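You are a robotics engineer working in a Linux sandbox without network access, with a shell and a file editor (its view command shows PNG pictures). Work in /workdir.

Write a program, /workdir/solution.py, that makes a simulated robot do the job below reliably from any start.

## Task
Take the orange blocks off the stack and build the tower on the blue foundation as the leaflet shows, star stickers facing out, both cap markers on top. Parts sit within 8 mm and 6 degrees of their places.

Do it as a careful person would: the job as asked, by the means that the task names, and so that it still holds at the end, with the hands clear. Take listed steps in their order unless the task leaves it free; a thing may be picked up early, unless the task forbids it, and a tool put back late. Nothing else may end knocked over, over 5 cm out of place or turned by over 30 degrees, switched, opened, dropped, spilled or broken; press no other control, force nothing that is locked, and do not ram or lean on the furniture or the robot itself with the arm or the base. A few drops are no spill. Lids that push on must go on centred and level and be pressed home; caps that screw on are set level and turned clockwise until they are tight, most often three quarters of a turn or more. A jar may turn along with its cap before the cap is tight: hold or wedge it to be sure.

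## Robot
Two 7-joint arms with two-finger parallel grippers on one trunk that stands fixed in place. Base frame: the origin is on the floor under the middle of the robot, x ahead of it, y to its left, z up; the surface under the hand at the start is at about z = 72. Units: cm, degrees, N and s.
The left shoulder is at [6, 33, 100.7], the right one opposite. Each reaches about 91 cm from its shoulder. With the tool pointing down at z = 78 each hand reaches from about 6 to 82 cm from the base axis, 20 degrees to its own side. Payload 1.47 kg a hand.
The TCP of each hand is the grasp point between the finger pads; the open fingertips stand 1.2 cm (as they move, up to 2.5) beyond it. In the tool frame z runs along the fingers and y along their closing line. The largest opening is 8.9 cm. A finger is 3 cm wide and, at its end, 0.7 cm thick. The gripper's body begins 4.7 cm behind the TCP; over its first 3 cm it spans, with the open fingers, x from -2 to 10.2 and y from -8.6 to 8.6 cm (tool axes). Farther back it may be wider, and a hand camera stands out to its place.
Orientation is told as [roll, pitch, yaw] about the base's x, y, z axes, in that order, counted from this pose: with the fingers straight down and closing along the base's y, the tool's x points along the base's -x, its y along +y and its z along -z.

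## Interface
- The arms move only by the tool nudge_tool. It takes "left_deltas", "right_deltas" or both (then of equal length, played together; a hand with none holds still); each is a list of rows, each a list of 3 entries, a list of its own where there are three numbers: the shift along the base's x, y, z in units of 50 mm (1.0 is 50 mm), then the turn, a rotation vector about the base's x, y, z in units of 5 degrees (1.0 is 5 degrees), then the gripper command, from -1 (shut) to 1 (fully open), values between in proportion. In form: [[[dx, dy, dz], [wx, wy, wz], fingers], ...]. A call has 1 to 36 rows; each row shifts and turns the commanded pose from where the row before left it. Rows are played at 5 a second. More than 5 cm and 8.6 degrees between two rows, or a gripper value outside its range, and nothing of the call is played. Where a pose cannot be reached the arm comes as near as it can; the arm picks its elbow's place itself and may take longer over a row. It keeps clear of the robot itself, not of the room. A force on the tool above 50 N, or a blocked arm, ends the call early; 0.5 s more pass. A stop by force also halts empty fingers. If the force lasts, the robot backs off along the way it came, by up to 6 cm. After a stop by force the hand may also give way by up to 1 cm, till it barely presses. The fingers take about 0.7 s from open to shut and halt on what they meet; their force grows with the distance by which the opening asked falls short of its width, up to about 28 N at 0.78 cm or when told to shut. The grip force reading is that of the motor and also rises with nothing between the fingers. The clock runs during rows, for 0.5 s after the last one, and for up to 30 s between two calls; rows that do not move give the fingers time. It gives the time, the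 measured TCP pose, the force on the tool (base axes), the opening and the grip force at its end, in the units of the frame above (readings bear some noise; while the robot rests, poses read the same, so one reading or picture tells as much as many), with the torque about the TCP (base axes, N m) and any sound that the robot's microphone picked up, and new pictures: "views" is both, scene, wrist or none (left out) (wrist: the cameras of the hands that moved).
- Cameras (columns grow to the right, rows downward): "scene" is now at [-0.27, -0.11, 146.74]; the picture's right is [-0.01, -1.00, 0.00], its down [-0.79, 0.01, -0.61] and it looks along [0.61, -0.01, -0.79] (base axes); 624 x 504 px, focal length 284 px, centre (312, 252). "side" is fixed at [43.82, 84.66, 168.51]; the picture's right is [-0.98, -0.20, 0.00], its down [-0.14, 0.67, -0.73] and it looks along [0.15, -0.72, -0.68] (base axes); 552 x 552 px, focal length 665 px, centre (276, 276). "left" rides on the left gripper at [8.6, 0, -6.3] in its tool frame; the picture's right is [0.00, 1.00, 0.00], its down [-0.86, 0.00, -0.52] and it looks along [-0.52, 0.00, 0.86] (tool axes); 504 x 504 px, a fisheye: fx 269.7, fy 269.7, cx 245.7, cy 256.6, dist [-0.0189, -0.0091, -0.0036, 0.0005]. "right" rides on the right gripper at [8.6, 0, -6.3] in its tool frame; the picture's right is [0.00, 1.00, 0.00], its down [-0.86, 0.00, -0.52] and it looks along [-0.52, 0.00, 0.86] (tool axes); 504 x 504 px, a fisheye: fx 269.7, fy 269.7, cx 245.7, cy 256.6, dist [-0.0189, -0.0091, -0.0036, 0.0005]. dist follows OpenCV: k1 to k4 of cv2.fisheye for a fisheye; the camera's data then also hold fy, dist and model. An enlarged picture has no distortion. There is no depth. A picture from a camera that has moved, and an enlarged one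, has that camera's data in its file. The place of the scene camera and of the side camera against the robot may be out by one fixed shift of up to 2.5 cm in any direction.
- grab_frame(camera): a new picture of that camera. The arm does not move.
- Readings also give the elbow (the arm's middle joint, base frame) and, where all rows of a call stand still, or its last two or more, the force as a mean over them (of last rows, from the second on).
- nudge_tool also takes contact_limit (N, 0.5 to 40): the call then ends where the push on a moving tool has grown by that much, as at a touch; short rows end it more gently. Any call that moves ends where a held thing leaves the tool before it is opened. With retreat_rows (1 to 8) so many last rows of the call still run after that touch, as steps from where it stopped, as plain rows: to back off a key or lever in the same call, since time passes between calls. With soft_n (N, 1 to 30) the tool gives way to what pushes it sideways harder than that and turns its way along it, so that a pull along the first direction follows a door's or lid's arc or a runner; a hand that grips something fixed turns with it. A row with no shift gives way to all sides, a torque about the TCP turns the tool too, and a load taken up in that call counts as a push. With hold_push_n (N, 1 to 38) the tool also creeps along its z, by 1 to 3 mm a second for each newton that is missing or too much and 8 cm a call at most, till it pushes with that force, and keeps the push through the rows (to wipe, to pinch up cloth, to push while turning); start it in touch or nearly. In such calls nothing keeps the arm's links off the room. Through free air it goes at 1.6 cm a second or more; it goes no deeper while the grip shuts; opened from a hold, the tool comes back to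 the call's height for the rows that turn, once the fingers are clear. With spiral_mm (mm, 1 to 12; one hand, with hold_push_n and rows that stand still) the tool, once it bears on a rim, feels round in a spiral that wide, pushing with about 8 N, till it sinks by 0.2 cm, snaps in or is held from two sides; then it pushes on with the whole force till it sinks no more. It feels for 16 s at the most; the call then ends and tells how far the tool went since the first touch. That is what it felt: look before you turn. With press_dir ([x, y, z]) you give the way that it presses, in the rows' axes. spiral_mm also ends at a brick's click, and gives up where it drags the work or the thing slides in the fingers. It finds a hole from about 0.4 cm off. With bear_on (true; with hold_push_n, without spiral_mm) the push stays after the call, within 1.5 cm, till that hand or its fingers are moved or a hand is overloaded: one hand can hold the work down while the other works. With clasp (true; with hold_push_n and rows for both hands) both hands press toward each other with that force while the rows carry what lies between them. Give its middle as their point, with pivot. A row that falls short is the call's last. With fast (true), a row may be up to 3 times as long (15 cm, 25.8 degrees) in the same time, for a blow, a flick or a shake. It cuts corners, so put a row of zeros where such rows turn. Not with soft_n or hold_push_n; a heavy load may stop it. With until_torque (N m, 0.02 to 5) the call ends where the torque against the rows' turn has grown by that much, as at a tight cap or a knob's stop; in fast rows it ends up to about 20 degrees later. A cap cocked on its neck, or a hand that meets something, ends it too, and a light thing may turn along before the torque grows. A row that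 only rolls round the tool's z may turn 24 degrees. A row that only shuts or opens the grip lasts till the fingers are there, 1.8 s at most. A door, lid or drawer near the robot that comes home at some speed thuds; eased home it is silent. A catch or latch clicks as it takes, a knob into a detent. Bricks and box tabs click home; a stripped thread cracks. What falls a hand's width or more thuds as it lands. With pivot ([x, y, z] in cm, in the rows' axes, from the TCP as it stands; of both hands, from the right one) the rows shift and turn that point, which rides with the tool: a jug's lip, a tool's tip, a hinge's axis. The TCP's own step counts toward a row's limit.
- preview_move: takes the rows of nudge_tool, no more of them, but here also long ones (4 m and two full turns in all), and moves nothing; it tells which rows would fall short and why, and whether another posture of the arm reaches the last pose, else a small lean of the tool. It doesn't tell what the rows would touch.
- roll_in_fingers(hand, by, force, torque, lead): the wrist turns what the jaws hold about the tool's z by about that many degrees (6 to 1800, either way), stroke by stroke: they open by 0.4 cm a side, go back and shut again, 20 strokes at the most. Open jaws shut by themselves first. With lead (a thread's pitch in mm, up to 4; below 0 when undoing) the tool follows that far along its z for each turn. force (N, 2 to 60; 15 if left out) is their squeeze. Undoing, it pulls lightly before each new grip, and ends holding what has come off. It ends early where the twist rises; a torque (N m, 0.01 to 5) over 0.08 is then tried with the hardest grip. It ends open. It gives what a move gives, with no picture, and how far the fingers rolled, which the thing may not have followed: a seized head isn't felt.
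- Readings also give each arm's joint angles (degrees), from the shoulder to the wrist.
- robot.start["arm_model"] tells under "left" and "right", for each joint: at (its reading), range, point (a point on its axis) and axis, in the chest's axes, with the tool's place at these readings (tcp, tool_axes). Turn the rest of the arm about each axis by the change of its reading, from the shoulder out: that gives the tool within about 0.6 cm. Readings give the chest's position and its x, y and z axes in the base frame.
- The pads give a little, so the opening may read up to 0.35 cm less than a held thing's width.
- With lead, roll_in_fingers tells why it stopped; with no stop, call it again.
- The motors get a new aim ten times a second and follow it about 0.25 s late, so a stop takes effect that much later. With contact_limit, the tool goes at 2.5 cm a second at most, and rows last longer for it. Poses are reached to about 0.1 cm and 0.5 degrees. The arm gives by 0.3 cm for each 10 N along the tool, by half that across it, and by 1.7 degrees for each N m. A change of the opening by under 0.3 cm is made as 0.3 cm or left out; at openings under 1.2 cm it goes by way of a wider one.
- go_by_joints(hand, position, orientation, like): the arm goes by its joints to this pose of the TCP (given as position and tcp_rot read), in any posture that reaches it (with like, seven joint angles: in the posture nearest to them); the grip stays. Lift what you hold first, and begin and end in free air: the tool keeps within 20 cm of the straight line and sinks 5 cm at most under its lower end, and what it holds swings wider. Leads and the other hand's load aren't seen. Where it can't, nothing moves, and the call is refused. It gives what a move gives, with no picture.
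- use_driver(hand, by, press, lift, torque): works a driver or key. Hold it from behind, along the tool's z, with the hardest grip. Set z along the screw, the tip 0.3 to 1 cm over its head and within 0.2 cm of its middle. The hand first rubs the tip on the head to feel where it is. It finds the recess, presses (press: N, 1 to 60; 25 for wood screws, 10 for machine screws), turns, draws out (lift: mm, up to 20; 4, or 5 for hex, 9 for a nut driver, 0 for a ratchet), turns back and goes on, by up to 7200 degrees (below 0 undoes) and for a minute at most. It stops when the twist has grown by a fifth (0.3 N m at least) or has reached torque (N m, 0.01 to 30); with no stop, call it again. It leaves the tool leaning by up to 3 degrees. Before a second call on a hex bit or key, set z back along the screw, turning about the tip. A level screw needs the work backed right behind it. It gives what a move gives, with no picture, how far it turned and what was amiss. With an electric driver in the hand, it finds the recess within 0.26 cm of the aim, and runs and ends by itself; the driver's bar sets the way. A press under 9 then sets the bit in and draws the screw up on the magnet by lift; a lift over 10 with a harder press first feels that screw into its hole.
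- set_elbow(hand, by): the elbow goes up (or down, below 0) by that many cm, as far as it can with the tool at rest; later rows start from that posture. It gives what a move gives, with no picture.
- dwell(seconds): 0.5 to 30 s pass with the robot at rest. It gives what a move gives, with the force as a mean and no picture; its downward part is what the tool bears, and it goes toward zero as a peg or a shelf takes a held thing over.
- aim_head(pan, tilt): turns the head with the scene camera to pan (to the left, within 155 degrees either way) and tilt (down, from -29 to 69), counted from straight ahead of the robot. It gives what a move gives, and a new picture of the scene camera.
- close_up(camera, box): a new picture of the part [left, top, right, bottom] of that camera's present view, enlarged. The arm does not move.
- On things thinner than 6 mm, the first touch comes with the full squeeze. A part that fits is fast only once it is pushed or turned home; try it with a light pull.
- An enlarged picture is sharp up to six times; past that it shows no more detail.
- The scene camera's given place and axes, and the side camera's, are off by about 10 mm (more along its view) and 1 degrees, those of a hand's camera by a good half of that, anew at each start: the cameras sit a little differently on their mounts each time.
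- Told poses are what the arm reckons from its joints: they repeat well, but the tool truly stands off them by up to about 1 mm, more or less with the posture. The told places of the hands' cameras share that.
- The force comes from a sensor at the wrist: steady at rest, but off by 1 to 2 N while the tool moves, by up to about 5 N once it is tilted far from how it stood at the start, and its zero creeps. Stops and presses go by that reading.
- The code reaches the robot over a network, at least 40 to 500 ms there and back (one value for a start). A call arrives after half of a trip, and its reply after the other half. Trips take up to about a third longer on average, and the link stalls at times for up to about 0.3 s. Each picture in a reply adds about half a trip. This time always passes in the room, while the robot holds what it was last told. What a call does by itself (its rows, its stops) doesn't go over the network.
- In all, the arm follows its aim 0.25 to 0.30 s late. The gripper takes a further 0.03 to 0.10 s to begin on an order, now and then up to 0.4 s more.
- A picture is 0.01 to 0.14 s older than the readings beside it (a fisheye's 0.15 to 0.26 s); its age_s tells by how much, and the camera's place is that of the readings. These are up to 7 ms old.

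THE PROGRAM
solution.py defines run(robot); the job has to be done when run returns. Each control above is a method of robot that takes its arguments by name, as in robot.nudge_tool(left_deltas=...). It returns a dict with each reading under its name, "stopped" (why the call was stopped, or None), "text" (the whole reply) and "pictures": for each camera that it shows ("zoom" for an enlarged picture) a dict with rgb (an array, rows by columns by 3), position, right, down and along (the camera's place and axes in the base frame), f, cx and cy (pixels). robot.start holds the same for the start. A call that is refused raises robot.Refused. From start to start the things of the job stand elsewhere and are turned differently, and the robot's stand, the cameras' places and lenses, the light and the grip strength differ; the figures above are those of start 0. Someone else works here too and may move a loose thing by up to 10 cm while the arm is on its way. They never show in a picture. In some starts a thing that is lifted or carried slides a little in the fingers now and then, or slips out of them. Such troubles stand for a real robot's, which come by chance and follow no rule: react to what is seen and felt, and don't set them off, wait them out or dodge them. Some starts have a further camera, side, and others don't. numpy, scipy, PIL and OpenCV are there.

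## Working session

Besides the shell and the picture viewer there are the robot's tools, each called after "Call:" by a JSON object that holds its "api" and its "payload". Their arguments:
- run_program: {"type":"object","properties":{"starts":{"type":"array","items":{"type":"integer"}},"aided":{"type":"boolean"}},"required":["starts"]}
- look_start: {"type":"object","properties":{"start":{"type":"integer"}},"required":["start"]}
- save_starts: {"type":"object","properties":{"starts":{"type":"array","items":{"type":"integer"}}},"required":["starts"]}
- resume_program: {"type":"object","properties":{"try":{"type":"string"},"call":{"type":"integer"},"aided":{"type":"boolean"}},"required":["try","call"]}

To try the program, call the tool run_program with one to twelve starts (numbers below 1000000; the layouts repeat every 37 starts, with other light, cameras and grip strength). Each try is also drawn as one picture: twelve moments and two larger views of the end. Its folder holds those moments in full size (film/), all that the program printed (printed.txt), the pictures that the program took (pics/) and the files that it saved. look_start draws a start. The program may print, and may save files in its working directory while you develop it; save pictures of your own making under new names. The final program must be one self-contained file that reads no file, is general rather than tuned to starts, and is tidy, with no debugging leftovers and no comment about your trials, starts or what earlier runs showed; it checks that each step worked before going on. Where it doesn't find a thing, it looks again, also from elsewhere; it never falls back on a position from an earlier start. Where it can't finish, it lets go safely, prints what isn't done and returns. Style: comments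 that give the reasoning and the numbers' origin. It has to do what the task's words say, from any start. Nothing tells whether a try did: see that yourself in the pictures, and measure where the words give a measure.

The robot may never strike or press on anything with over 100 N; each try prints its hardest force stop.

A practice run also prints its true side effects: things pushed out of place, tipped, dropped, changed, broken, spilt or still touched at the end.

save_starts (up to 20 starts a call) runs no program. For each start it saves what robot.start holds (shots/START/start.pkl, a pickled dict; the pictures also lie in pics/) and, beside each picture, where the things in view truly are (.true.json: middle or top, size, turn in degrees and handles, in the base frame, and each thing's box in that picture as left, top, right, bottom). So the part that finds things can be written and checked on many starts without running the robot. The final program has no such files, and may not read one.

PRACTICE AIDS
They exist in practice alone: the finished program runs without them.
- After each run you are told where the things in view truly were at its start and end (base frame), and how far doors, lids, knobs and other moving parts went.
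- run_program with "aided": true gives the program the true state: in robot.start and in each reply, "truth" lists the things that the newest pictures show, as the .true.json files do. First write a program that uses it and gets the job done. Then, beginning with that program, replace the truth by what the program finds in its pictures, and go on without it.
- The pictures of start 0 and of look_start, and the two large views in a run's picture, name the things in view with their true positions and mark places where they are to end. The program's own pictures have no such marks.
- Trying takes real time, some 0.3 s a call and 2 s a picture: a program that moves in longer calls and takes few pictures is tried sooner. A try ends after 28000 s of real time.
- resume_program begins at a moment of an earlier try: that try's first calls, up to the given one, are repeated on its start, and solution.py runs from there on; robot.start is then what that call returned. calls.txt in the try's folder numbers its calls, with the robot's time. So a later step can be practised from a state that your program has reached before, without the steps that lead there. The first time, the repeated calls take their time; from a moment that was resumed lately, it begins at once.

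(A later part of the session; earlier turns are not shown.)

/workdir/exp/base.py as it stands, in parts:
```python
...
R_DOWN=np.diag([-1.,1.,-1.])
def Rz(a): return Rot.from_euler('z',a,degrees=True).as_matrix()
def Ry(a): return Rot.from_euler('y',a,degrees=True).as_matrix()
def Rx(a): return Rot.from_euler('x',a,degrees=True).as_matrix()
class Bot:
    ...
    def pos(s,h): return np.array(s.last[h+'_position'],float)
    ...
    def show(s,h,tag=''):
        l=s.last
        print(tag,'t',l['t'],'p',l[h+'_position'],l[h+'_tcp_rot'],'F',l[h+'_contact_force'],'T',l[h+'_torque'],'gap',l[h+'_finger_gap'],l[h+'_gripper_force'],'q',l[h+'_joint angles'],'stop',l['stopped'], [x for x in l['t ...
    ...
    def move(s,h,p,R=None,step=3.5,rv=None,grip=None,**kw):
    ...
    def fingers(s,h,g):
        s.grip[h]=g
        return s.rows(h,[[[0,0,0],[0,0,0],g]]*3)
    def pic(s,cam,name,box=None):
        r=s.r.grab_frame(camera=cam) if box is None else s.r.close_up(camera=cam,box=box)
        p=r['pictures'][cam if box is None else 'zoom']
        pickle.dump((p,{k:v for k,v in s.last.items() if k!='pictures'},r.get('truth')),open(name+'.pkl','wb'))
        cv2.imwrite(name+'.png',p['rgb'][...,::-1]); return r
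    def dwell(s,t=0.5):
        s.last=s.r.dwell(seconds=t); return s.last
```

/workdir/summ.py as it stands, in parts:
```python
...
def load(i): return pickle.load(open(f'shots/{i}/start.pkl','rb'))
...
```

View /workdir/v/m.png

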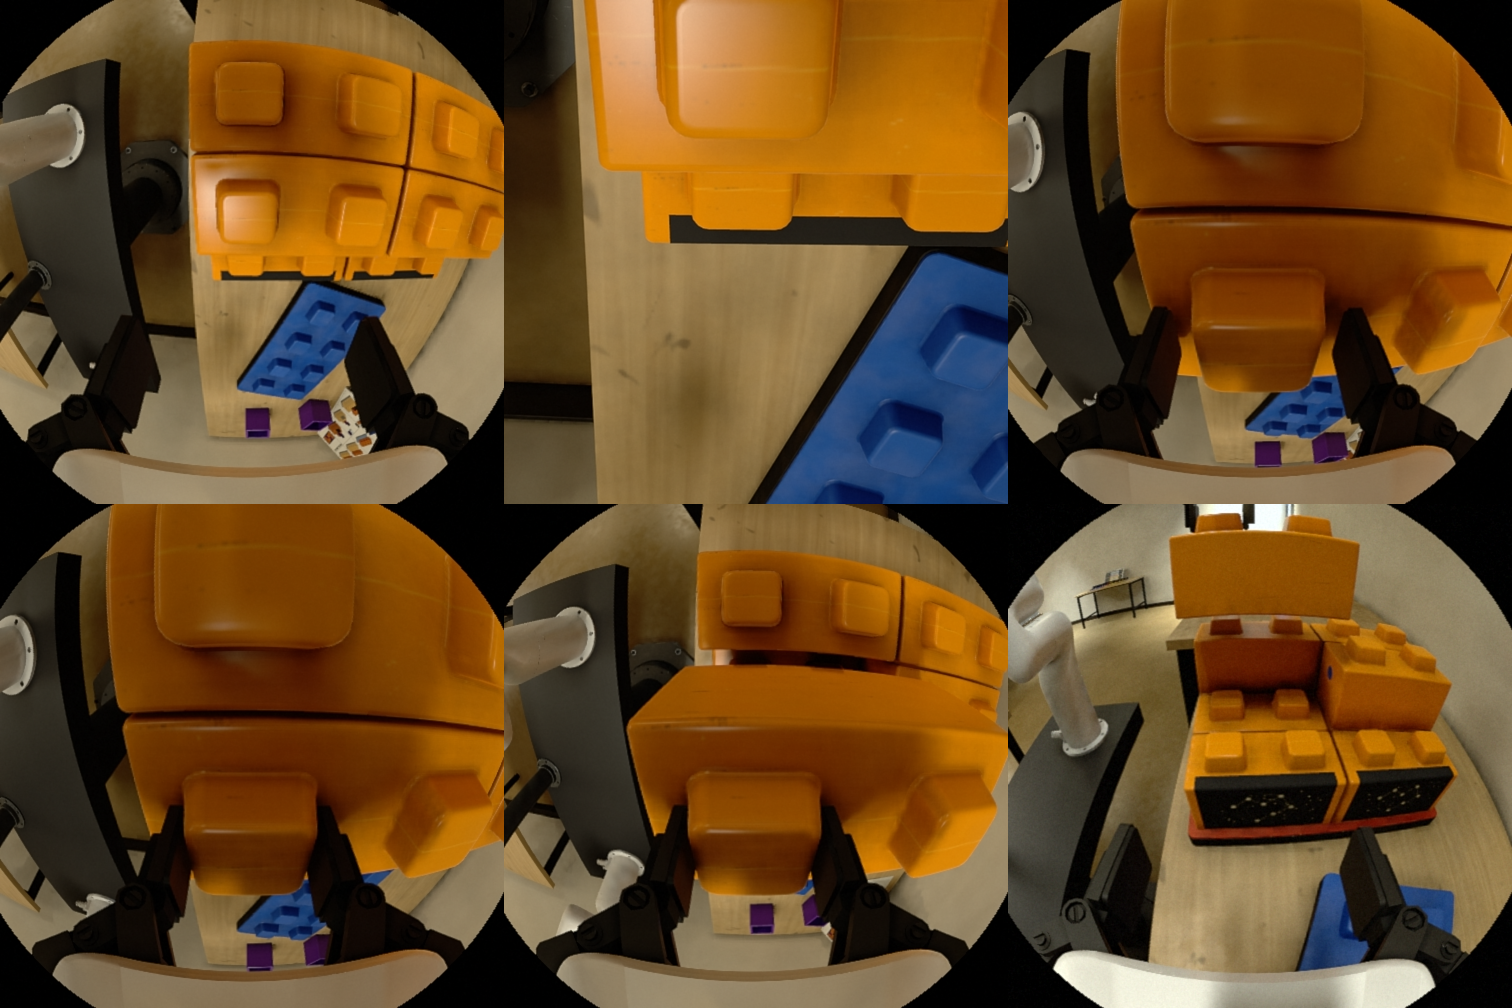

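```bash
cd /workdir; cat >> exp/base.py <<'E'
def things(r):
    t=r.get('truth'); return (t['things'] if isinstance(t,dict) else t) or []
def near(r,c):
    t=min(things(r),key=lambda t:np.linalg.norm(np.array(t['centre'])-c)); return t['centre'],t['yaw'],t['tilt']
def brief(b,h,tag):
    l=b.last; print(tag,'p',l[h+'_position'],l[h+'_tcp_rot'],'F',l[h+'_contact_force'],'T',l[h+'_torque'],'gap',l[h+'_finger_gap'],'stop',(l['stopped'] or '')[:60],[x for x in l['text'].split('\n') if not x.startswith(('left','right','t:','chest','head','stopped'))])
E
cat > exp/e2.py <<'E'
def run(robot):
    b=Bot(robot); h='left'; t0=time.time()
    c=np.array([67.2,27.3,0]); a=2.85
    u=Rz(a)[:,0]; v=Rz(a)[:,1]
    b.move(h,[45,45,115],rv=[0,0,-100]);b.move(h,[55,30,112],rv=[0,0,-77])
    s=c-5.15*u
    for th in (0,30,45,55):
        R=Rz(a)@Ry(-th)@Rz(180)@R_DOWN
        t=np.radians(th)
        tip=s+[0,0,95.4+0.35]
        p=tip+[0,0,2.1*np.cos(t)+1.5*np.sin(t)]-u*(1.2*np.sin(t))
        b.move(h,p+[0,0,5],R,grip=0.6)
        b.move(h,p,R,step=1); brief(b,h,f'th{th} at')
        b.fingers(h,-1); brief(b,h,'shut')
        b.move(h,p+[0,0,4],R,step=1); b.dwell(1); brief(b,h,'lift'); print('   nopic',near(b.last,c+[0,0,95]))
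        r=b.pic(h,f't{th}'); print('   ',near(r,c+[0,0,95]))
        b.move(h,p+[0,0,14],R,step=4); b.move(h,p+[-15,0,14],R,step=4); b.move(h,p+[0,0,14],R,step=4);b.dwell(5);brief(b,h,'shaken')
        r=b.pic(h,f'u{th}'); print('   ',near(r,c+[0,0,105]))
        b.move(h,p+[0,0,3.5],R,step=1)
        b.move(h,p+[0,0,-0.3],R,step=0.5,contact_limit=8); brief(b,h,'down')
        b.fingers(h,0.6); b.move(h,p+[0,0,5],R)
        print('   nopic',near(b.last,c+[0,0,92]))
    # tolerance
    R=Rz(a-90)@R_DOWN
    c=np.array([46.6,26.3,0]); s=c-5.15*u; p=s+[0,0,97.9]
    b.move(h,p+[0,0,6],R); b.move(h,p,R,step=1); b.fingers(h,-1); p=b.pos(h)
    b.move(h,p+[0,0,3.5],R,step=1)
    for d in (-0.3*v,-0.5*v,-0.7*v,-1.0*v,-0.3*u,-0.5*u,-0.7*u,-1.0*u):
        b.move(h,p+d+[0,0,3.5],R,step=1)
        b.move(h,p+d+[0,0,-0.3],R,step=0.4,contact_limit=8); b.dwell(); print(np.round(d,2),np.round(b.pos(h)-p,2),end=' '); brief(b,h,''); print('   ',near(b.last,c+[0,0,92]))
        b.move(h,b.pos(h)*[1,1,0]+[0,0,p[2]+3.5],R,step=1)
    b.move(h,p+[0,-12,18],R)
    h='right'
    b.move(h,[45,-15,100],rv=[0,0,-60])
    b.move(h,[47,-8,92],Rx(100)@Rz(-90)@R_DOWN); b.show(h,'r')
    b.pic(h,'b1'); b.pic(h,'b2',[130,0,370,240])
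    print(time.time()-t0)
E
cat exp/base.py exp/e2.py > solution.py
```

```text
(no output)
```

Call:
{"api": "run_program", "payload": {"starts": [24], "aided": true}}

```text
start 24: the program ran to its end; ended at 156 s after 103 calls; force stops 5, the hardest at 62 N; side effects: stack plate is still touched; picture: runs/006_start24/film.png
truly, at the start (base frame, cm): foundation plate middle [59.8, -20.4, 74.8], turned 72.0 degrees; practice block middle [46.6, 26.3, 91.5], turned -87.0 degrees; practice block middle [67.2, 27.3, 91.5], turned -87.0 degrees; practice block middle [46.1, 36.6, 91.5], turned -87.0 degrees; practice block middle [66.7, 37.6, 91.5], turned -87.0 degrees; practice block middle [46.6, 26.3, 81.3], turned -87.0 degrees; practice block middle [67.2, 27.3, 81.3], turned -87.0 degrees; practice block middle [46.1, 36.6, 81.3], turned -87.0 degrees; practice block middle [66.7, 37.6, 81.3], turned -87.0 degrees; starred practice block middle [47.1, 16.0, 81.3], turned -87.0 degrees; starred practice block middle [67.7, 17.0, 81.3], turned -87.0 degrees; cap marker middle [50.8, -59.7, 76.7], turned 5.0 degrees; cap marker middle [71.1, -54.3, 76.7], turned -108.0 degrees
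truly, at the end (base frame, cm): foundation plate middle [59.8, -20.4, 74.8], turned 72.0 degrees; practice block middle [23.2, 20.7, 90.2], turned -91.0 degrees; practice block middle [41.6, 32.4, 88.3], turned -76.0 degrees; practice block middle [23.3, 31.3, 90.2], turned -92.0 degrees; practice block middle [42.9, 59.9, 77.0], turned 95.0 degrees; practice block middle [25.7, 20.7, 80.3], turned -91.0 degrees; practice block middle [45.9, 20.8, 84.8], turned -89.0 degrees; practice block middle [25.7, 31.2, 80.3], turned -92.0 degrees; practice block middle [45.4, 47.5, 78.3], turned 98.0 degrees; starred practice block middle [25.7, 10.4, 80.3], turned -91.0 degrees; starred practice block middle [45.8, 10.4, 84.7], turned -90.0 degrees; cap marker middle [50.8, -59.7, 76.7], turned 5.0 degrees; cap marker middle [71.1, -54.3, 76.7], turned -108.0 degrees; stack plate middle [37.3, 20.9, 76.1], turned -90.0 degrees
orce on the tool passed i ['stops so far: 6, the hardest at 62 N']
   nopic ([65.5, 27.0, 97.5], -87.0, 23)
[ 0.01 -0.3  -0.  ] [ 0.24 -0.18  3.91]  p [41.54, 26.0, 101.7] [1.0, -0.3, -86.5] F [3.3, 0.4, 0.3] T [0.03, -0.06, -0.03] gap 0.0 stop  ['the left upper arm leant on something, up to 6 N', 'stops so far: 6, the hardest at 62 N']
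    ([38.4, 27.6, 93.8], -57.0, 72)
[ 0.02 -0.5  -0.  ] [ 0.39 -0.45  3.63]  p [41.69, 25.73, 101.42] [0.6, 0.0, -87.1] F [2.6, 0.7, 0.5] T [0.02, -0.07, -0.02] gap 0.0 stop  ['the left upper arm leant on something, up to 4 N', 'stops so far: 6, the hardest at 62 N']
    ([38.4, 27.4, 93.7], -59.0, 73)
[ 0.03 -0.7  -0.  ] [ 0.37 -0.59  3.68]  p [41.67, 25.59, 101.47] [0.8, 0.4, -87.0] F [3.1, 0.7, 0.6] T [-0.01, -0.04, -0.01] gap 0.0 stop  ['the left upper arm leant on something, up to 5 N', 'stops so far: 6, the hardest at 62 N']
    ([38.4, 27.3, 93.7], -59.0, 73)
[ 0.05 -1.   -0.  ] [ 0.39 -0.92  3.72]  p [41.69, 25.26, 101.51] [0.8, 0.3, -87.3] F [3.0, 0.5, 0.8] T [0.01, -0.06, -0.01] gap 0.0 stop  ['stops so far: 6, the hardest at 62 N']
    ([38.4, 27.2, 93.8], -58.0, 73)
[-0.3  -0.01 -0.  ] [ 0.41 -0.08  3.53]  p [41.71, 26.1, 101.32] [1.4, -0.2, -87.2] F [3.4, 0.2, 0.7] T [-0.01, -0.08, -0.01] gap 0.0 stop  ['the left upper arm leant on something, up to 9 N', 'stops so far: 6, the hardest at 62 N']
    ([38.5, 27.9, 93.5], -58.0, 73)
[-0.5  -0.02 -0.  ] [ 0.28 -0.14  3.63]  p [41.58, 26.04, 101.42] [1.6, -0.3, -87.4] F [4.2, 0.0, 0.7] T [0.03, -0.07, 0.0] gap 0.0 stop  ['the left upper arm leant on something, up to 11 N', 'stops so far: 6, the hardest at 62 N']
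    ([38.4, 27.7, 93.6], -58.0, 72)
[-0.7  -0.03 -0.  ] [ 0.17 -0.25  3.71]  p [41.47, 25.93, 101.5] [1.9, 0.0, -87.6] F [4.9, -0.1, 0.7] T [0.0, -0.06, -0.01] gap 0.0 stop  ['the left upper arm leant on something, up to 12 N', 'stops so far: 6, the hardest at 62 N']
    ([38.4, 27.7, 93.6], -57.0, 71)
[-1.   -0.05 -0.  ] [ 0.07 -0.27  3.88]  p [41.37, 25.91, 101.67] [1.9, -0.2, -87.2] F [6.3, -0.7, 1.2] T [-0.05, -0.1, -0.01] gap 0.0 stop  ['the left upper arm leant on something, up to 12 N', 'stops so far: 6, the hardest at 62 N']
    ([38.5, 27.6, 93.7], -56.0, 70)
r t 155.8 p [47.08, -8.05, 92.06] [178.9, 80.3, 89.3] F [0.5, -0.1, 0.3] T [-0.06, -0.01, 0.09] gap 8.88 0.1 q [26.4, 32.3, -28.8, 130.0, 100.4, 112.5, -157.1] stop None ["right joints allow a turn about the tool's z of: [330.0, -20.0]", 'stops so far: 6, the hardest at 62 N']
277.3189694881439
```

```bash
cd /workdir/runs/006_start24; head -32 printed.txt | cut -c1-260
```

```text
th0 at p [62.03, 27.14, 97.84] [-0.2, 0.0, -176.8] F [0.0, -0.2, 0.0] T [0.03, 0.0, 0.01] gap 7.08 stop  []
shut p [62.03, 27.11, 97.87] [-0.2, 0.1, -176.9] F [0.0, -0.5, 0.1] T [0.08, 0.0, 0.02] gap 5.29 stop  []
lift p [62.06, 27.03, 101.83] [0.0, 0.0, -177.4] F [0.1, -0.1, -2.0] T [0.0, 0.11, -0.01] gap 5.29 stop  []
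   nopic ([67.2, 27.2, 95.4], -88.0, 0)
    ([67.2, 27.2, 95.4], -88.0, 0)
shaken p [62.09, 27.06, 111.88] [0.1, 0.2, -176.9] F [-0.1, 0.1, -2.0] T [-0.01, 0.09, 0.0] gap 5.29 stop  []
    ([67.3, 27.2, 105.5], -87.0, 0)
down p [62.19, 27.03, 97.87] [-0.2, 0.1, -177.0] F [-1.5, 0.1, 4.1] T [0.02, 0.18, 0.03] gap 5.29 stop  []
   nopic ([67.4, 27.2, 91.5], -87.0, 0)
th30 at p [61.44, 26.99, 98.4] [0.1, 29.9, -177.0] F [0.5, 0.6, 0.7] T [-0.08, 0.16, -0.01] gap 7.11 stop  []
shut p [61.41, 26.95, 98.38] [-0.4, 30.0, -177.6] F [0.3, 0.7, 0.6] T [-0.04, 0.13, 0.01] gap 5.29 stop  []
lift p [61.48, 27.05, 102.26] [0.4, 30.1, -176.8] F [1.0, 0.7, -1.2] T [-0.09, 0.17, -0.02] gap 5.24 stop  []
   nopic ([67.1, 27.3, 94.9], -87.0, 5)
    ([67.1, 27.3, 94.9], -87.0, 5)
shaken p [61.59, 27.07, 112.27] [-0.1, 29.9, -177.1] F [0.5, 0.4, -1.1] T [-0.06, 0.2, 0.0] gap 5.24 stop  []
    ([64.9, 27.2, 103.0], -87.0, 27)
down p [62.27, 26.92, 105.93] [0.3, 33.7, -177.0] F [0.3, 0.7, 1.3] T [-0.12, 0.09, -0.01] gap 5.4 stop stopped in row 3 (left hand): the force on the tool changed  ['stops so far: 1']
   nopic ([63.9, 27.0, 96.6], -87.0, 42)
th45 at p [62.51, 26.96, 105.17] [0.2, 47.6, -177.1] F [0.7, 0.7, 1.4] T [-0.06, 0.25, -0.05] gap 7.17 stop stopped in row 7 (left hand): the force on the tool passed i ['stops so far: 3, the hardest at 62 N']
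shut p [62.55, 26.89, 105.16] [0.3, 47.7, -177.1] F [1.2, 0.9, 3.7] T [-0.06, 0.28, -0.05] gap 5.4 stop  ['stops so far: 3, the hardest at 62 N']
lift p [62.19, 26.91, 105.19] [0.4, 47.6, -177.1] F [22.3, 0.6, 31.1] T [0.03, 0.22, -0.03] gap 5.4 stop  ['stops so far: 3, the hardest at 62 N']
   nopic ([63.7, 26.9, 96.7], -87.0, 42)
    ([63.7, 26.9, 96.7], -87.0, 42)
shaken p [61.26, 26.99, 112.46] [-0.1, 45.3, -177.4] F [0.6, 1.0, -1.1] T [-0.11, 0.26, -0.05] gap 5.4 stop  ['stops so far: 3, the hardest at 62 N']
    ([64.7, 27.1, 104.6], -87.0, 21)
down p [62.0, 26.8, 105.4] [0.4, 49.5, -177.0] F [1.3, 0.7, 0.7] T [0.0, 0.2, -0.05] gap 5.4 stop stopped in row 3 (left hand): the force on the tool changed  ['stops so far: 3, the hardest at 62 N']
   nopic ([65.3, 27.0, 97.5], -87.0, 23)
th55 at p [62.37, 26.88, 104.85] [0.1, 60.1, -177.3] F [0.4, 0.7, 3.4] T [-0.04, 0.29, -0.05] gap 7.17 stop stopped in row 6 (left hand): the force on the tool passed i ['stops so far: 5, the hardest at 62 N']
shut p [62.39, 26.86, 104.71] [0.0, 59.5, -177.4] F [0.7, 0.7, 1.3] T [-0.05, 0.37, -0.06] gap 5.4 stop  ['stops so far: 5, the hardest at 62 N']
lift p [60.98, 27.0, 102.23] [0.3, 55.2, -176.7] F [0.4, 0.9, 1.2] T [-0.01, 0.27, -0.05] gap 5.4 stop  ['stops so far: 5, the hardest at 62 N']
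   nopic ([65.8, 27.2, 95.2], -86.0, 9)
    ([65.8, 27.2, 95.2], -86.0, 9)
```

View /workdir/runs/006_start24/film.png

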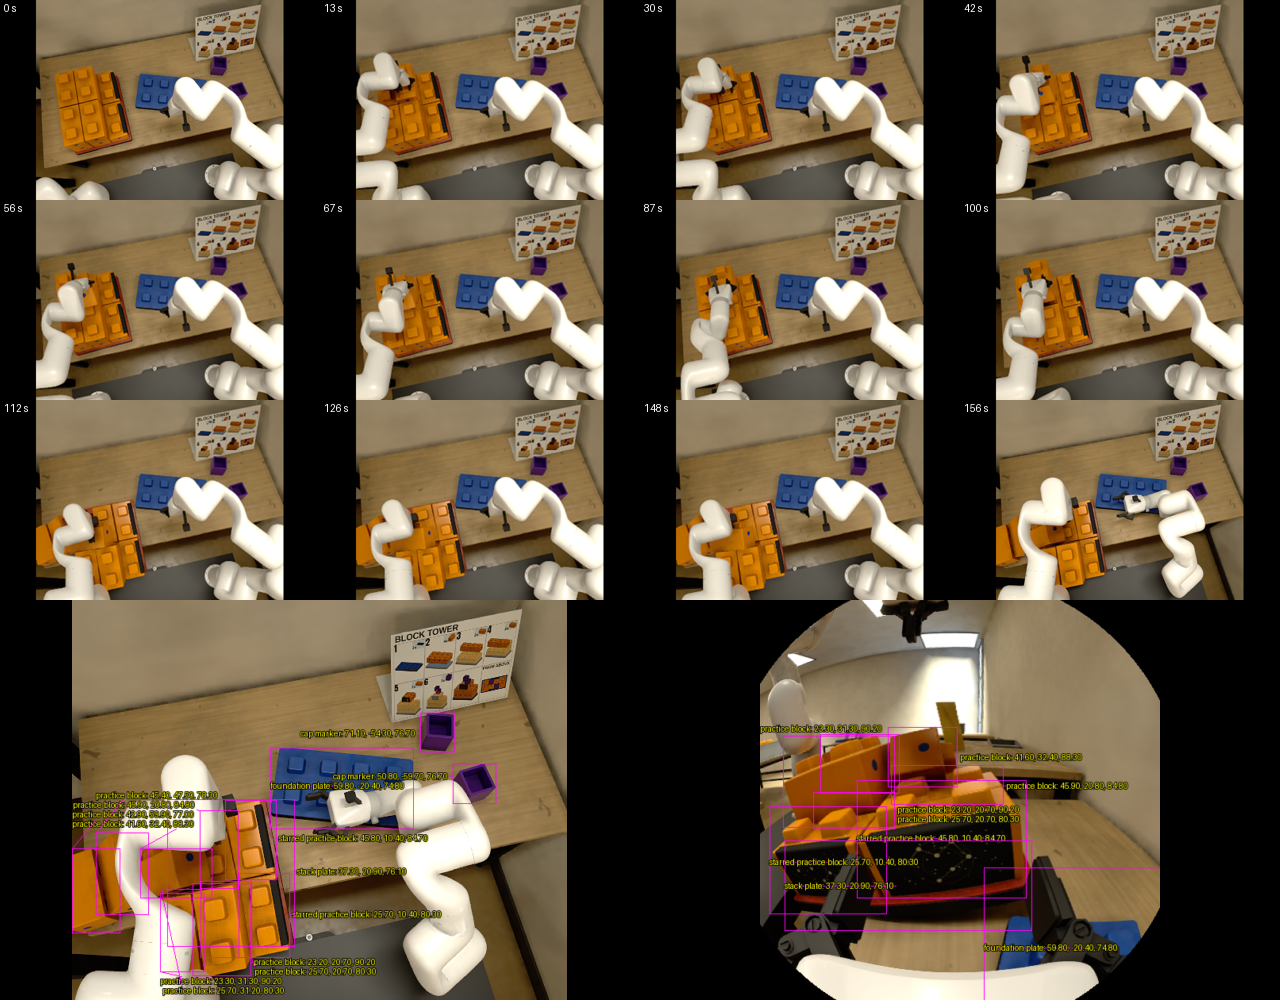

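```bash
cd /workdir
cat > truth.py <<'E'
import json,glob,numpy as np,pickle
def Rz2(a): a=np.radians(a); return np.array([[np.cos(a),-np.sin(a)],[np.sin(a),np.cos(a)]])
def layout(i):
    T={}
    for f in glob.glob(f'/workdir/shots/{i}/pics/*.true.json'):
        for t in json.load(open(f))['things']: T[(t['name'],tuple(t['centre']))]=t
    T=list(T.values())
    F=[t for t in T if t['name'].startswith('found')][0]
    st=sorted([t for t in T if t['name'].startswith('star')],key=lambda t:t['centre'][0])
    d=np.array(st[1]['centre'][:2])-st[0]['centre'][:2]; a=np.degrees(np.arctan2(d[1],d[0]))
    c=np.mean([t['centre'][:2] for t in T if 'block' in t['name'] and t['centre'][2]<85],0)
    caps=[(t['centre'][0],t['centre'][1],t['yaw']) for t in T if t['name'].startswith('cap')]
    return dict(found=(F['centre'][0],F['centre'][1],F['yaw']),stack=(c[0],c[1],a),caps=caps)
E
cat > reach.py <<'E'
from truth import *
from scipy.spatial.transform import Rotation as Rot
S={'L':np.array([6,33,100.7]),'R':np.array([6,-33,100.7])}
def dist(h,p,z):
    c=p-24.7*z; d=S[h]-c; ax=d@z; rad=np.linalg.norm(d-ax*z); return np.hypot(ax,rad-7.6)
def need(c,yaw,top,up=4,m=1.5):
    # min lean for along / across closing, per arm
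    u=np.array([np.cos(np.radians(yaw)),np.sin(np.radians(yaw)),0]); v=np.array([-u[1],u[0],0]); out={}
    for h in 'LR':
        for nm,w in (('al',v),('ac',u)):
            best=99
            for s in (1,-1):
                for th in range(-70,71,5):
                    t=np.radians(th); z=np.array([0,0,-np.cos(t)])+w*np.sin(t)
                    p=np.array([*c,top+0.35+2.1*np.cos(t)+1.5*abs(np.sin(t))+up])+s*5.15*u-w*1.2*np.sin(t)
                    if dist(h,p,z)<64.9-m: best=min(best,abs(th))
            out[h+nm]=best
    return out
for i in range(37):
    L=layout(i); fx,fy,fa=L['found']; fa=(fa+90)%180-90; R=Rz2(fa); c=np.array([fx,fy])
    slots=[((x,0),90,85.2) for x in (-15.45,-5.15,5.15,15.45)]+[((x,y),0,95.4) for x in (-10.3,10.3) for y in (-5.15,5.15)]+[((0,y),0,105.6) for y in (-5.15,5.15)]
    s=''
    for p,a,top in slots:
        n=need(c+R@p,fa+a,top)
        def f(h):
            al,ac=n[h+'al'],n[h+'ac']
            return '0' if al==0 else (f'a{al}' if al<=55 else (f'X{ac}' if ac<99 else '-'))
        s+=f"{f('L'):>3}/{f('R'):<3} "
    print(f'{i:2d} {fx:3.0f},{fy:3.0f},{fa:3.0f}',s)
E
python3 reach.py
```

```text
 0  70,-10, 11   0/0    a5/0   a25/a10 a55/a35 a15/0     0/0   X65/X15 a40/X20 a45/a40 a30/a30 
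 1  71, -8, 19   0/0    a5/0   a30/a15 a55/a40 a20/0     0/0     -/X20 a35/X20 a45/X10 a25/X10 
 2  56,-22,-11   0/0     0/0   a20/0   a45/0    a5/0     0/0   X45/0   a45/0   a40/0   a25/0   
 3  60, -8,-20   0/0     0/0   a10/0   a30/0     0/0     0/0   X20/0   X15/a10 a30/0   a20/a5  
 4  56,-22, 18   0/0     0/0   a15/0   a40/0   a20/0     0/0   a40/0   a20/0   a40/0   a20/0   
 5  74,-12, 10   0/0   a15/0   a40/a15   -/a45 a25/0    a5/0     -/X25 X50/X25 X70/X15 a40/a55 
 6  64, -9,  9   0/0     0/0   a10/0   a35/a20  a5/0     0/0   a45/a30 a25/a30 a30/0   a15/0   
 7  39, -8, 76   0/0     0/0     0/0     0/0     0/0     0/0     0/0     0/0     0/0     0/0   
 8  66,-24,  5  a5/0   a25/0   a50/0     -/a15 a30/0   a10/0     -/a40 X55/a15   -/0   a40/0   
 9  43,-10,-84   0/0     0/0     0/0     0/0     0/0     0/0     0/0     0/0     0/0     0/0   
10  52,-32,-72   0/0   a10/0   a35/0     -/0     0/0   a10/0   X40/0   X55/0   X30/0   X35/0   
11  56,-12, 21   0/0     0/0     0/0   a10/a5   a5/0     0/0   a25/0    a5/0   a25/0    a5/0   
12  68, -5, -5   0/0     0/0   a15/a5  a45/a30   0/0     0/0   X35/a25 X25/a40 a40/a5  a30/a25 
13  46,-32, 84 a55/0   a25/0     0/0     0/0   X55/0   a55/0   a10/0     0/0   a45/0   a30/0   
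14  70,-13, 17   0/0   a10/0   a35/a10   -/a35 a25/0    a5/0     -/X15 a40/X15 a50/a40 a30/a40 
15  68, -7,-38   0/0     0/0   a25/0     -/a15   0/0     0/a5  X30/a5  X30/a25 X20/a5  X20/a25 
16  65,-26,  1  a5/0   a25/0   a50/0     -/a15 a30/0   a10/0     -/0   X60/0     -/0   a45/0   
17  56, -6, 19   0/0     0/0     0/0    a5/a10   0/0     0/0   a15/0     0/0   a15/0     0/0   
18  73,-10,-90   0/a20 a20/0   a40/0   X70/0   a10/a10 a30/a30 a40/0     -/a15 a30/a10 a50/a30 
19  50,-23,  1   0/0     0/0   a10/0   a30/0    a5/0     0/0   a40/0   a15/0   a30/0   a15/0   
20  68,-15,-88   0/0   a10/0   a30/0     -/0     0/0   a20/a15 a40/0     -/a5  a30/0   a50/a20 
21  55, -2,-44   0/0     0/0     0/0   a15/0     0/0     0/0     0/0    a5/0     0/0     0/a5  
22  48,-13, 66   0/0     0/0     0/0     0/0   a10/0     0/0     0/0     0/0   a10/0     0/0   
23  61, -8, 15   0/0     0/0     0/0   a20/a15   0/0     0/0   a30/0   a10/a15 a25/0    a5/0   
24  60,-20, 72 a45/0   a25/0     0/0     0/0   a45/0   a20/0   a25/0     0/0   a40/0   a20/0   
25  74, -8, -4   0/0   a10/0   a35/a15   -/a45 a10/0     0/0   X55/X25 X40/X35 X40/a30 a55/a40 
26  60, -6, -4   0/0     0/0     0/0   a25/a10   0/0     0/0   a35/0   a20/a10 a20/0    a5/0   
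27  60,  4,-15   0/0     0/0     0/0   a15/a15   0/0     0/0   a15/0     0/a20   0/0     0/a15 
28  55,-14,-12   0/0     0/0    a5/0   a25/0     0/0     0/0   a40/0   a25/0   a25/0    a5/0   
29  52, -5,  5   0/0     0/0     0/0     0/0     0/0     0/0    a5/0     0/0    a5/0     0/0   
30  56,-14,-11   0/0     0/0    a5/0   a30/0     0/0     0/0   a40/0   a25/0   a25/0   a10/0   
31  64, -7, -2   0/0     0/0   a10/0   a35/a20   0/0     0/0   a55/a10 a35/a25 a30/0   a15/a10 
32  60,-16, 21   0/0     0/0   a10/0   a30/a10 a15/0     0/0   a35/0   a15/0   a35/0   a15/0   
33  67,-18,  0   0/0   a10/0   a35/0     -/a20 a20/0     0/0     -/a25 X40/a30 a55/0   a40/0   
34  49,-14, 13   0/0     0/0     0/0     0/0     0/0     0/0   a15/0     0/0   a15/0     0/0   
35  53, -4,-23   0/0     0/0     0/0   a10/0     0/0     0/0    a5/0     0/0     0/0     0/0   
36  65, -9, -9   0/0     0/0   a15/0   a45/a15   0/0     0/0   X35/a5  X25/a20 a40/0   a30/a10 
```

```bash
cd /workdir; cat > exp/e3.py <<'E'
def run(robot):
    b=Bot(robot); h='left'; t0=time.time()
    c=np.array([49.5,32.3,0]); a=4.4
    u=Rz(a)[:,0]
    b.move(h,[45,45,112],rv=[0,0,-100])
    b.move('right',[35,-40,112],rv=[0,0,-150])
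    R=Rz(a-180)@R_DOWN
    p=c-5.15*u+[0,0,97.9]
    b.move(h,p+[0,0,6],R,grip=0.6); b.move(h,p,R,step=1); b.fingers(h,-1)
    b.move(h,p+[0,0,14],R,step=2)
    a=25; c=np.array([47,-13,0]); u=Rz(a)[:,0]; R=Rz(a-180)@R_DOWN; p=c-5.15*u+[0,0,84.7]
    b.move(h,p+[0,0,27],R,step=3); b.move(h,p+[0,0,1],R,step=2); b.move(h,p-[0,0,0.4],R,step=0.4,contact_limit=5); b.fingers(h,0.6)
    b.move(h,p+[0,0,28],R); b.move(h,[35,45,112])
    h='right'
    b.move(h,p+[0,0,10],R,grip=0.6)
    b.pic(h,'x')
    for th,off in ((0,0),(10,0),(15,0),(20,0),(25,0),(25,1.0),(35,1.0),(45,1.0),(45,-0.5),(60,0.5),(75,0),(85,-0.8)):
        cc,yaw,_=near(b.last,c+[0,0,78]); cc=np.array(cc)*[1,1,0]; a=(yaw+90-25+90)%180-90+25; u=Rz(a)[:,0]
        R=Rz(a)@Ry(-th)@Rz(180)@R_DOWN
        t=np.radians(th)
        p=cc+(-5.15+off)*u+[0,0,82.2+0.3+2.1*np.cos(t)+1.5*np.sin(t)]-u*(1.2*np.sin(t))
        b.move(h,b.pos(h)*[1,1,0]+[0,0,92]); b.move(h,p+[0,0,5],R,grip=0.6)
        b.move(h,p,R,step=0.5,contact_limit=6); brief(b,h,f'th{th} off{off} at')
        b.fingers(h,-1); p=b.pos(h)
        b.move(h,p+[0,0,3],R,step=0.7); b.dwell(1); brief(b,h,'   lift'); print('   ',cc,near(b.last,c+[0,0,81]),end='')
        b.dwell(4); print(near(b.last,c+[0,0,81]),end='')
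        b.move(h,p+[0,0,6],R,step=3); b.move(h,p+[0,0,3],R,step=3); b.dwell(1);print(near(b.last,c+[0,0,81]))
        b.move(h,p+[0,0,-0.2],R,step=0.5,contact_limit=10)
        b.fingers(h,0.6)
    print(time.time()-t0)
E
cat exp/base.py exp/e3.py > solution.py
```

```text
(no output)
```

Call:
{"api": "run_program", "payload": {"starts": [18], "aided": true}}

```text
start 18: the program ran to its end; ended at 356 s after 158 calls; force stops 0; side effects: none; picture: runs/007_start18/film.png
truly, at the start (base frame, cm): foundation plate middle [73.0, -10.3, 74.8], turned 90.0 degrees; practice block middle [49.5, 32.3, 91.5], turned -86.0 degrees; practice block middle [70.1, 33.9, 91.5], turned -86.0 degrees; practice block middle [48.7, 42.6, 91.5], turned -86.0 degrees; practice block middle [69.3, 44.2, 91.5], turned -86.0 degrees; practice block middle [49.5, 32.3, 81.3], turned -86.0 degrees; practice block middle [70.1, 33.9, 81.3], turned -86.0 degrees; practice block middle [48.7, 42.6, 81.3], turned -86.0 degrees; practice block middle [69.3, 44.2, 81.3], turned -86.0 degrees; starred practice block middle [50.3, 22.0, 81.3], turned -86.0 degrees; starred practice block middle [70.9, 23.6, 81.3], turned -86.0 degrees; cap marker middle [36.7, -49.8, 76.7], turned 71.0 degrees; cap marker middle [57.2, -44.7, 76.7], turned -64.0 degrees
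truly, at the end (base frame, cm): foundation plate middle [73.0, -10.3, 74.8], turned 90.0 degrees; practice block middle [48.0, -12.8, 78.3], turned -64.0 degrees; practice block middle [70.1, 33.9, 91.5], turned -86.0 degrees; practice block middle [48.7, 42.6, 91.5], turned -86.0 degrees; practice block middle [69.3, 44.2, 91.5], turned -86.0 degrees; practice block middle [49.5, 32.3, 81.3], turned -86.0 degrees; practice block middle [48.7, 42.6, 81.3], turned -86.0 degrees; practice block middle [69.3, 44.2, 81.3], turned -86.0 degrees; starred practice block middle [50.3, 22.0, 81.3], turned -86.0 degrees; starred practice block middle [70.9, 23.6, 81.3], turned -86.0 degrees; cap marker middle [36.7, -49.8, 76.7], turned 71.0 degrees; cap marker middle [57.2, -44.7, 76.7], turned -64.0 degrees
0, 11)
th25 off1.0 at p [43.23, -14.89, 84.99] [0.0, 25.1, -155.1] F [-0.2, -0.2, -0.7] T [0.05, -0.07, 0.0] gap 7.11 stop  []
   lift p [43.25, -14.89, 87.97] [0.0, 25.0, -155.1] F [-0.1, -0.1, -2.5] T [0.02, 0.02, 0.0] gap 5.31 stop  []
    [ 47.4 -12.9   0. ] ([46.8, -13.2, 80.6], -65.0, 9)([46.8, -13.2, 80.5], -65.0, 9)([46.5, -13.3, 80.4], -64.0, 12)
th35 off1.0 at p [43.26, -14.94, 85.05] [0.0, 35.1, -155.0] F [-0.4, -0.3, -0.7] T [0.09, -0.09, 0.01] gap 7.11 stop  []
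   lift p [43.26, -15.0, 88.0] [0.0, 35.0, -155.0] F [-0.2, -0.1, -2.8] T [0.03, -0.02, -0.01] gap 5.31 stop  []
    [ 47.6 -12.8   0. ] ([47.1, -13.1, 80.8], -65.0, 7)([47.1, -13.2, 80.7], -65.0, 7)([46.8, -13.2, 80.5], -65.0, 10)
th45 off1.0 at p [43.03, -14.99, 85.06] [0.1, 45.0, -154.9] F [-0.4, 0.2, -0.9] T [0.04, -0.12, -0.04] gap 7.11 stop  []
   lift p [43.04, -15.02, 88.03] [0.0, 44.8, -154.9] F [-0.4, 0.1, -3.0] T [0.02, -0.05, -0.04] gap 5.28 stop  []
    [ 47.6 -12.9   0. ] ([47.3, -13.0, 81.0], -65.0, 4)([47.3, -13.0, 80.9], -65.0, 5)([47.0, -13.1, 80.7], -65.0, 9)
th45 off-0.5 at p [41.91, -15.59, 84.97] [-0.3, 45.0, -155.3] F [-0.3, -0.1, -1.0] T [0.06, -0.09, -0.01] gap 7.11 stop  []
   lift p [41.86, -15.57, 88.02] [0.1, 45.2, -155.0] F [-0.1, 0.0, -2.3] T [0.11, -0.1, -0.02] gap 5.31 stop  []
    [ 47.8 -12.8   0. ] ([46.9, -13.2, 80.3], -65.0, 11)([46.9, -13.2, 80.3], -65.0, 11)([46.9, -13.2, 80.2], -65.0, 11)
th60 off0.5 at p [42.82, -15.25, 84.82] [-0.7, 60.1, -155.6] F [-0.3, 0.1, -1.3] T [0.08, -0.14, -0.04] gap 7.11 stop  []
   lift p [42.73, -15.22, 87.77] [0.1, 60.1, -154.8] F [-0.3, 0.1, -3.3] T [0.05, -0.07, -0.05] gap 5.31 stop  []
    [ 47.9 -12.8   0. ] ([47.6, -13.0, 81.0], -65.0, 4)([47.6, -13.0, 80.9], -65.0, 5)([47.4, -13.1, 80.7], -65.0, 8)
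th75 off0 at p [42.19, -15.56, 84.4] [-0.8, 74.9, -156.0] F [-0.4, 0.7, -1.6] T [0.08, -0.18, -0.13] gap 7.11 stop  []
   lift p [42.18, -15.59, 87.41] [0.6, 74.9, -154.3] F [-0.5, 0.6, -3.5] T [0.04, -0.08, -0.12] gap 5.37 stop  []
    [ 47.9 -12.8   0. ] ([47.5, -13.0, 80.9], -64.0, 6)([47.5, -13.0, 80.8], -64.0, 6)([47.3, -13.1, 80.6], -65.0, 9)
th85 off-0.8 at p [41.53, -15.97, 84.25] [-0.8, 84.9, -154.7] F [-0.7, 1.0, -1.9] T [0.12, -0.2, -0.2] gap 7.17 stop  []
   lift p [41.52, -15.98, 87.19] [-0.2, 85.0, -154.2] F [-0.6, 0.9, -3.6] T [0.06, -0.07, -0.18] gap 5.31 stop  []
    [ 47.9 -12.8   0. ] ([47.8, -12.9, 81.1], -64.0, 3)([47.7, -12.9, 81.0], -64.0, 3)([47.7, -12.8, 81.1], -64.0, 4)
448.33138823509216
```

```bash
cd /workdir/runs; cat $(ls -d 0* | tail -1)/printed.txt | cut -c1-200
```

```text
th0 off0 at p [42.32, -15.18, 84.61] [0.0, 0.0, -155.2] F [0.1, -0.3, 0.4] T [0.04, 0.01, 0.0] gap 7.08 stop  []
   lift p [42.33, -15.08, 87.59] [0.0, 0.2, -154.9] F [-0.2, -0.1, -1.9] T [-0.02, 0.06, 0.0] gap 5.31 stop  []
    [ 47. -13.   0.] ([47.0, -12.9, 81.3], -65.0, 0)([47.0, -12.9, 81.3], -65.0, 0)([47.0, -12.9, 81.3], -65.0, 0)
th10 off0 at p [42.21, -15.19, 84.73] [-0.1, 10.0, -155.0] F [0.0, -0.2, -0.3] T [0.04, -0.01, 0.01] gap 7.17 stop  []
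   lift p [42.21, -15.23, 87.74] [0.0, 10.2, -155.0] F [0.0, -0.3, -1.3] T [0.06, -0.03, 0.0] gap 5.31 stop  []
    [ 47. -13.   0.] ([46.2, -13.4, 80.2], -65.0, 11)([46.1, -13.4, 80.2], -65.0, 11)([46.2, -13.3, 80.1], -65.0, 11)
th15 off0 at p [42.06, -15.25, 84.96] [-0.3, 15.1, -155.1] F [-0.1, -0.4, -0.3] T [0.07, -0.02, 0.01] gap 7.11 stop  []
   lift p [42.06, -15.2, 88.03] [0.3, 15.0, -154.9] F [0.0, -0.1, -1.4] T [0.09, -0.04, 0.0] gap 5.28 stop  []
    [ 47.  -12.9   0. ] ([46.2, -13.3, 80.2], -65.0, 11)([46.2, -13.3, 80.2], -65.0, 11)([46.2, -13.3, 80.1], -65.0, 11)
th20 off0 at p [42.1, -15.27, 84.91] [-0.2, 20.0, -155.0] F [-0.3, -0.3, -0.4] T [0.06, -0.06, 0.0] gap 7.08 stop  []
   lift p [42.06, -15.25, 87.95] [-0.1, 20.2, -155.1] F [-0.1, -0.3, -1.5] T [0.06, -0.07, 0.01] gap 5.31 stop  []
    [ 47.1 -12.9   0. ] ([46.2, -13.3, 80.2], -65.0, 11)([46.2, -13.3, 80.2], -65.0, 11)([46.3, -13.3, 80.2], -65.0, 11)
th25 off0 at p [42.14, -15.25, 84.98] [0.0, 24.9, -155.1] F [-0.3, -0.1, -0.3] T [0.03, -0.05, -0.01] gap 7.11 stop  []
   lift p [42.11, -15.22, 87.97] [0.0, 25.0, -155.1] F [-0.3, -0.1, -1.5] T [0.05, -0.1, 0.0] gap 5.31 stop  []
    [ 47.3 -12.8   0. ] ([46.4, -13.2, 80.2], -65.0, 11)([46.4, -13.2, 80.2], -65.0, 11)([46.4, -13.2, 80.2], -64.0, 11)
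th25 off1.0 at p [43.23, -14.89, 84.99] [0.0, 25.1, -155.1] F [-0.2, -0.2, -0.7] T [0.05, -0.07, 0.0] gap 7.11 stop  []
   lift p [43.25, -14.89, 87.97] [0.0, 25.0, -155.1] F [-0.1, -0.1, -2.5] T [0.02, 0.02, 0.0] gap 5.31 stop  []
    [ 47.4 -12.9   0. ] ([46.8, -13.2, 80.6], -65.0, 9)([46.8, -13.2, 80.5], -65.0, 9)([46.5, -13.3, 80.4], -64.0, 12)
th35 off1.0 at p [43.26, -14.94, 85.05] [0.0, 35.1, -155.0] F [-0.4, -0.3, -0.7] T [0.09, -0.09, 0.01] gap 7.11 stop  []
   lift p [43.26, -15.0, 88.0] [0.0, 35.0, -155.0] F [-0.2, -0.1, -2.8] T [0.03, -0.02, -0.01] gap 5.31 stop  []
    [ 47.6 -12.8   0. ] ([47.1, -13.1, 80.8], -65.0, 7)([47.1, -13.2, 80.7], -65.0, 7)([46.8, -13.2, 80.5], -65.0, 10)
th45 off1.0 at p [43.03, -14.99, 85.06] [0.1, 45.0, -154.9] F [-0.4, 0.2, -0.9] T [0.04, -0.12, -0.04] gap 7.11 stop  []
   lift p [43.04, -15.02, 88.03] [0.0, 44.8, -154.9] F [-0.4, 0.1, -3.0] T [0.02, -0.05, -0.04] gap 5.28 stop  []
    [ 47.6 -12.9   0. ] ([47.3, -13.0, 81.0], -65.0, 4)([47.3, -13.0, 80.9], -65.0, 5)([47.0, -13.1, 80.7], -65.0, 9)
th45 off-0.5 at p [41.91, -15.59, 84.97] [-0.3, 45.0, -155.3] F [-0.3, -0.1, -1.0] T [0.06, -0.09, -0.01] gap 7.11 stop  []
   lift p [41.86, -15.57, 88.02] [0.1, 45.2, -155.0] F [-0.1, 0.0, -2.3] T [0.11, -0.1, -0.02] gap 5.31 stop  []
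    [ 47.8 -12.8   0. ] ([46.9, -13.2, 80.3], -65.0, 11)([46.9, -13.2, 80.3], -65.0, 11)([46.9, -13.2, 80.2], -65.0, 11)
th60 off0.5 at p [42.82, -15.25, 84.82] [-0.7, 60.1, -155.6] F [-0.3, 0.1, -1.3] T [0.08, -0.14, -0.04] gap 7.11 stop  []
   lift p [42.73, -15.22, 87.77] [0.1, 60.1, -154.8] F [-0.3, 0.1, -3.3] T [0.05, -0.07, -0.05] gap 5.31 stop  []
    [ 47.9 -12.8   0. ] ([47.6, -13.0, 81.0], -65.0, 4)([47.6, -13.0, 80.9], -65.0, 5)([47.4, -13.1, 80.7], -65.0, 8)
th75 off0 at p [42.19, -15.56, 84.4] [-0.8, 74.9, -156.0] F [-0.4, 0.7, -1.6] T [0.08, -0.18, -0.13] gap 7.11 stop  []
   lift p [42.18, -15.59, 87.41] [0.6, 74.9, -154.3] F [-0.5, 0.6, -3.5] T [0.04, -0.08, -0.12] gap 5.37 stop  []
    [ 47.9 -12.8   0. ] ([47.5, -13.0, 80.9], -64.0, 6)([47.5, -13.0, 80.8], -64.0, 6)([47.3, -13.1, 80.6], -65.0, 9)
th85 off-0.8 at p [41.53, -15.97, 84.25] [-0.8, 84.9, -154.7] F [-0.7, 1.0, -1.9] T [0.12, -0.2, -0.2] gap 7.17 stop  []
   lift p [41.52, -15.98, 87.19] [-0.2, 85.0, -154.2] F [-0.6, 0.9, -3.6] T [0.06, -0.07, -0.18] gap 5.31 stop  []
    [ 47.9 -12.8   0. ] ([47.8, -12.9, 81.1], -64.0, 3)([47.7, -12.9, 81.0], -64.0, 3)([47.7, -12.8, 81.1], -64.0, 4)
448.33138823509216
```

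```bash
cd /workdir
cat > exp/e4.py <<'E'
def run(robot):
    b=Bot(robot); h='left'; t0=time.time()
    c=np.array([49.3,29.7,0]); a=11.3
    u=Rz(a)[:,0]
    b.move(h,[45,45,112],rv=[0,0,-60])
    b.move('right',[45,-35,105],rv=[0,0,-90])
    R=Rz(a-90)@R_DOWN
    p=c-5.15*u+[0,0,97.9]
    b.move(h,p+[0,0,6],R,grip=0.6); b.move(h,p,R,step=1); b.fingers(h,-1)
    b.move(h,p+[0,0,16],R,step=2)
    b.move(h,[42,15,114],Rz(-90)@R_DOWN,step=2)
    b.move(h,[42,12,114],Rx(-60)@Rz(-90)@R_DOWN,step=2)
    b.move('right',[47,-17,97],Rx(100)@Rz(-90)@R_DOWN)
    b.pic('right','u1'); b.pic('right','u2',[130,40,370,280])
    b.move('right',[42,-40,105],Rz(-90)@R_DOWN)
    b.move(h,[42,15,114],Rz(-90)@R_DOWN,step=2)
    # tolerance on the foundation
    a=5; f=np.array([52.5,-4.6,0]); u=Rz(a)[:,0]; v=Rz(a)[:,1]
    c=f-5.15*u; R=Rz(a-180)@R_DOWN; p=c+5.15*v+[0,0,87.7]
    b.move(h,p+[0,0,26],R,step=3); b.move(h,p+[0,0,3.5],R,step=2)
    for d in (0*u,0.3*v,0.5*v,0.7*v,1.0*v,-0.5*v,-0.7*v,0.3*u,0.5*u,0.7*u,1.0*u,-0.5*u,-0.7*u,0*u):
        b.move(h,p+d+[0,0,3.2],R,step=1)
        b.move(h,p+d+[0,0,-0.4],R,step=0.4,contact_limit=5); print(np.round([d@u,d@v],2),np.round(b.pos(h)-p-d,2),b.last[h+'_contact_force'],near(b.last,c+[0,0,81]),near(b.last,f+[0,0,74]))
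        b.move(h,b.pos(h)*[1,1,0]+[0,0,p[2]+3.2],R,step=1)
    b.move(h,p+[0,0,-0.4],R,step=0.4,contact_limit=5); b.fingers(h,0.6); b.move(h,p+[0,0,25],R); b.move(h,[40,25,115])
    h='right'; cc=np.array([43.1,-36.7,0]); a=-7; v=Rz(a)[:,1]; R=Rz(a-180)@R_DOWN
    q=cc-3.9*v+[0,0,81.0]
    b.move(h,q+[0,0,14],R,grip=-0.1); b.pic(h,'c1'); b.pic(h,'c2',[130,100,370,340])
    b.move(h,q,R,step=1); b.fingers(h,-1); brief(b,h,'cap'); b.move(h,q+[0,0,20],R,step=2); b.dwell(); brief(b,h,'cap'); b.pic(h,'c3'); print(near(b.last,cc+[0,0,97]))
    b.move(h,[42,-22,108],Rz(-180)@R_DOWN); b.move(h,[42,-20,108],Rx(50)@Rz(-180)@R_DOWN)
    b.move('left',[42,5,100],Rx(-95)@Rz(-270)@R_DOWN,rv=None)
    b.pic('left','c4'); b.pic('left','c5',[150,80,350,280]);print(near(b.last,cc+[0,10,100]))
    b.move('left',[40,30,115],Rz(-200)@R_DOWN)
    b.move(h,[42,-22,108],Rz(-180)@R_DOWN)
    a=5; u=Rz(a)[:,0]; v=Rz(a)[:,1]; R=Rz(a-180)@R_DOWN; s=c-5.15*v; p=s-3.9*v+[0,0,81+13.2]
    b.move(h,p+[0,0,6],R)
    for d in (0*u,0.3*v,0.5*v,0.8*v,-0.3*v,-0.5*v,-0.8*v,0.3*u,0.5*u,0.8*u,0*u):
        b.move(h,p+d+[0,0,3.2],R,step=1)
        b.move(h,p+d+[0,0,-0.4],R,step=0.4,contact_limit=4); print(np.round([d@u,d@v],2),np.round(b.pos(h)-p-d,2),b.last[h+'_contact_force'],near(b.last,s+[0,0,91]))
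        b.move(h,b.pos(h)*[1,1,0]+[0,0,p[2]+3.2],R,step=1)
    b.move(h,p+[0,0,-0.4],R,step=0.4,contact_limit=4); b.fingers(h,-0.1); b.move(h,p+[0,0,15],R); b.pic(h,'c6')
    print(time.time()-t0)
E
cat exp/base.py exp/e4.py > solution.py
```

```text
(no output)
```

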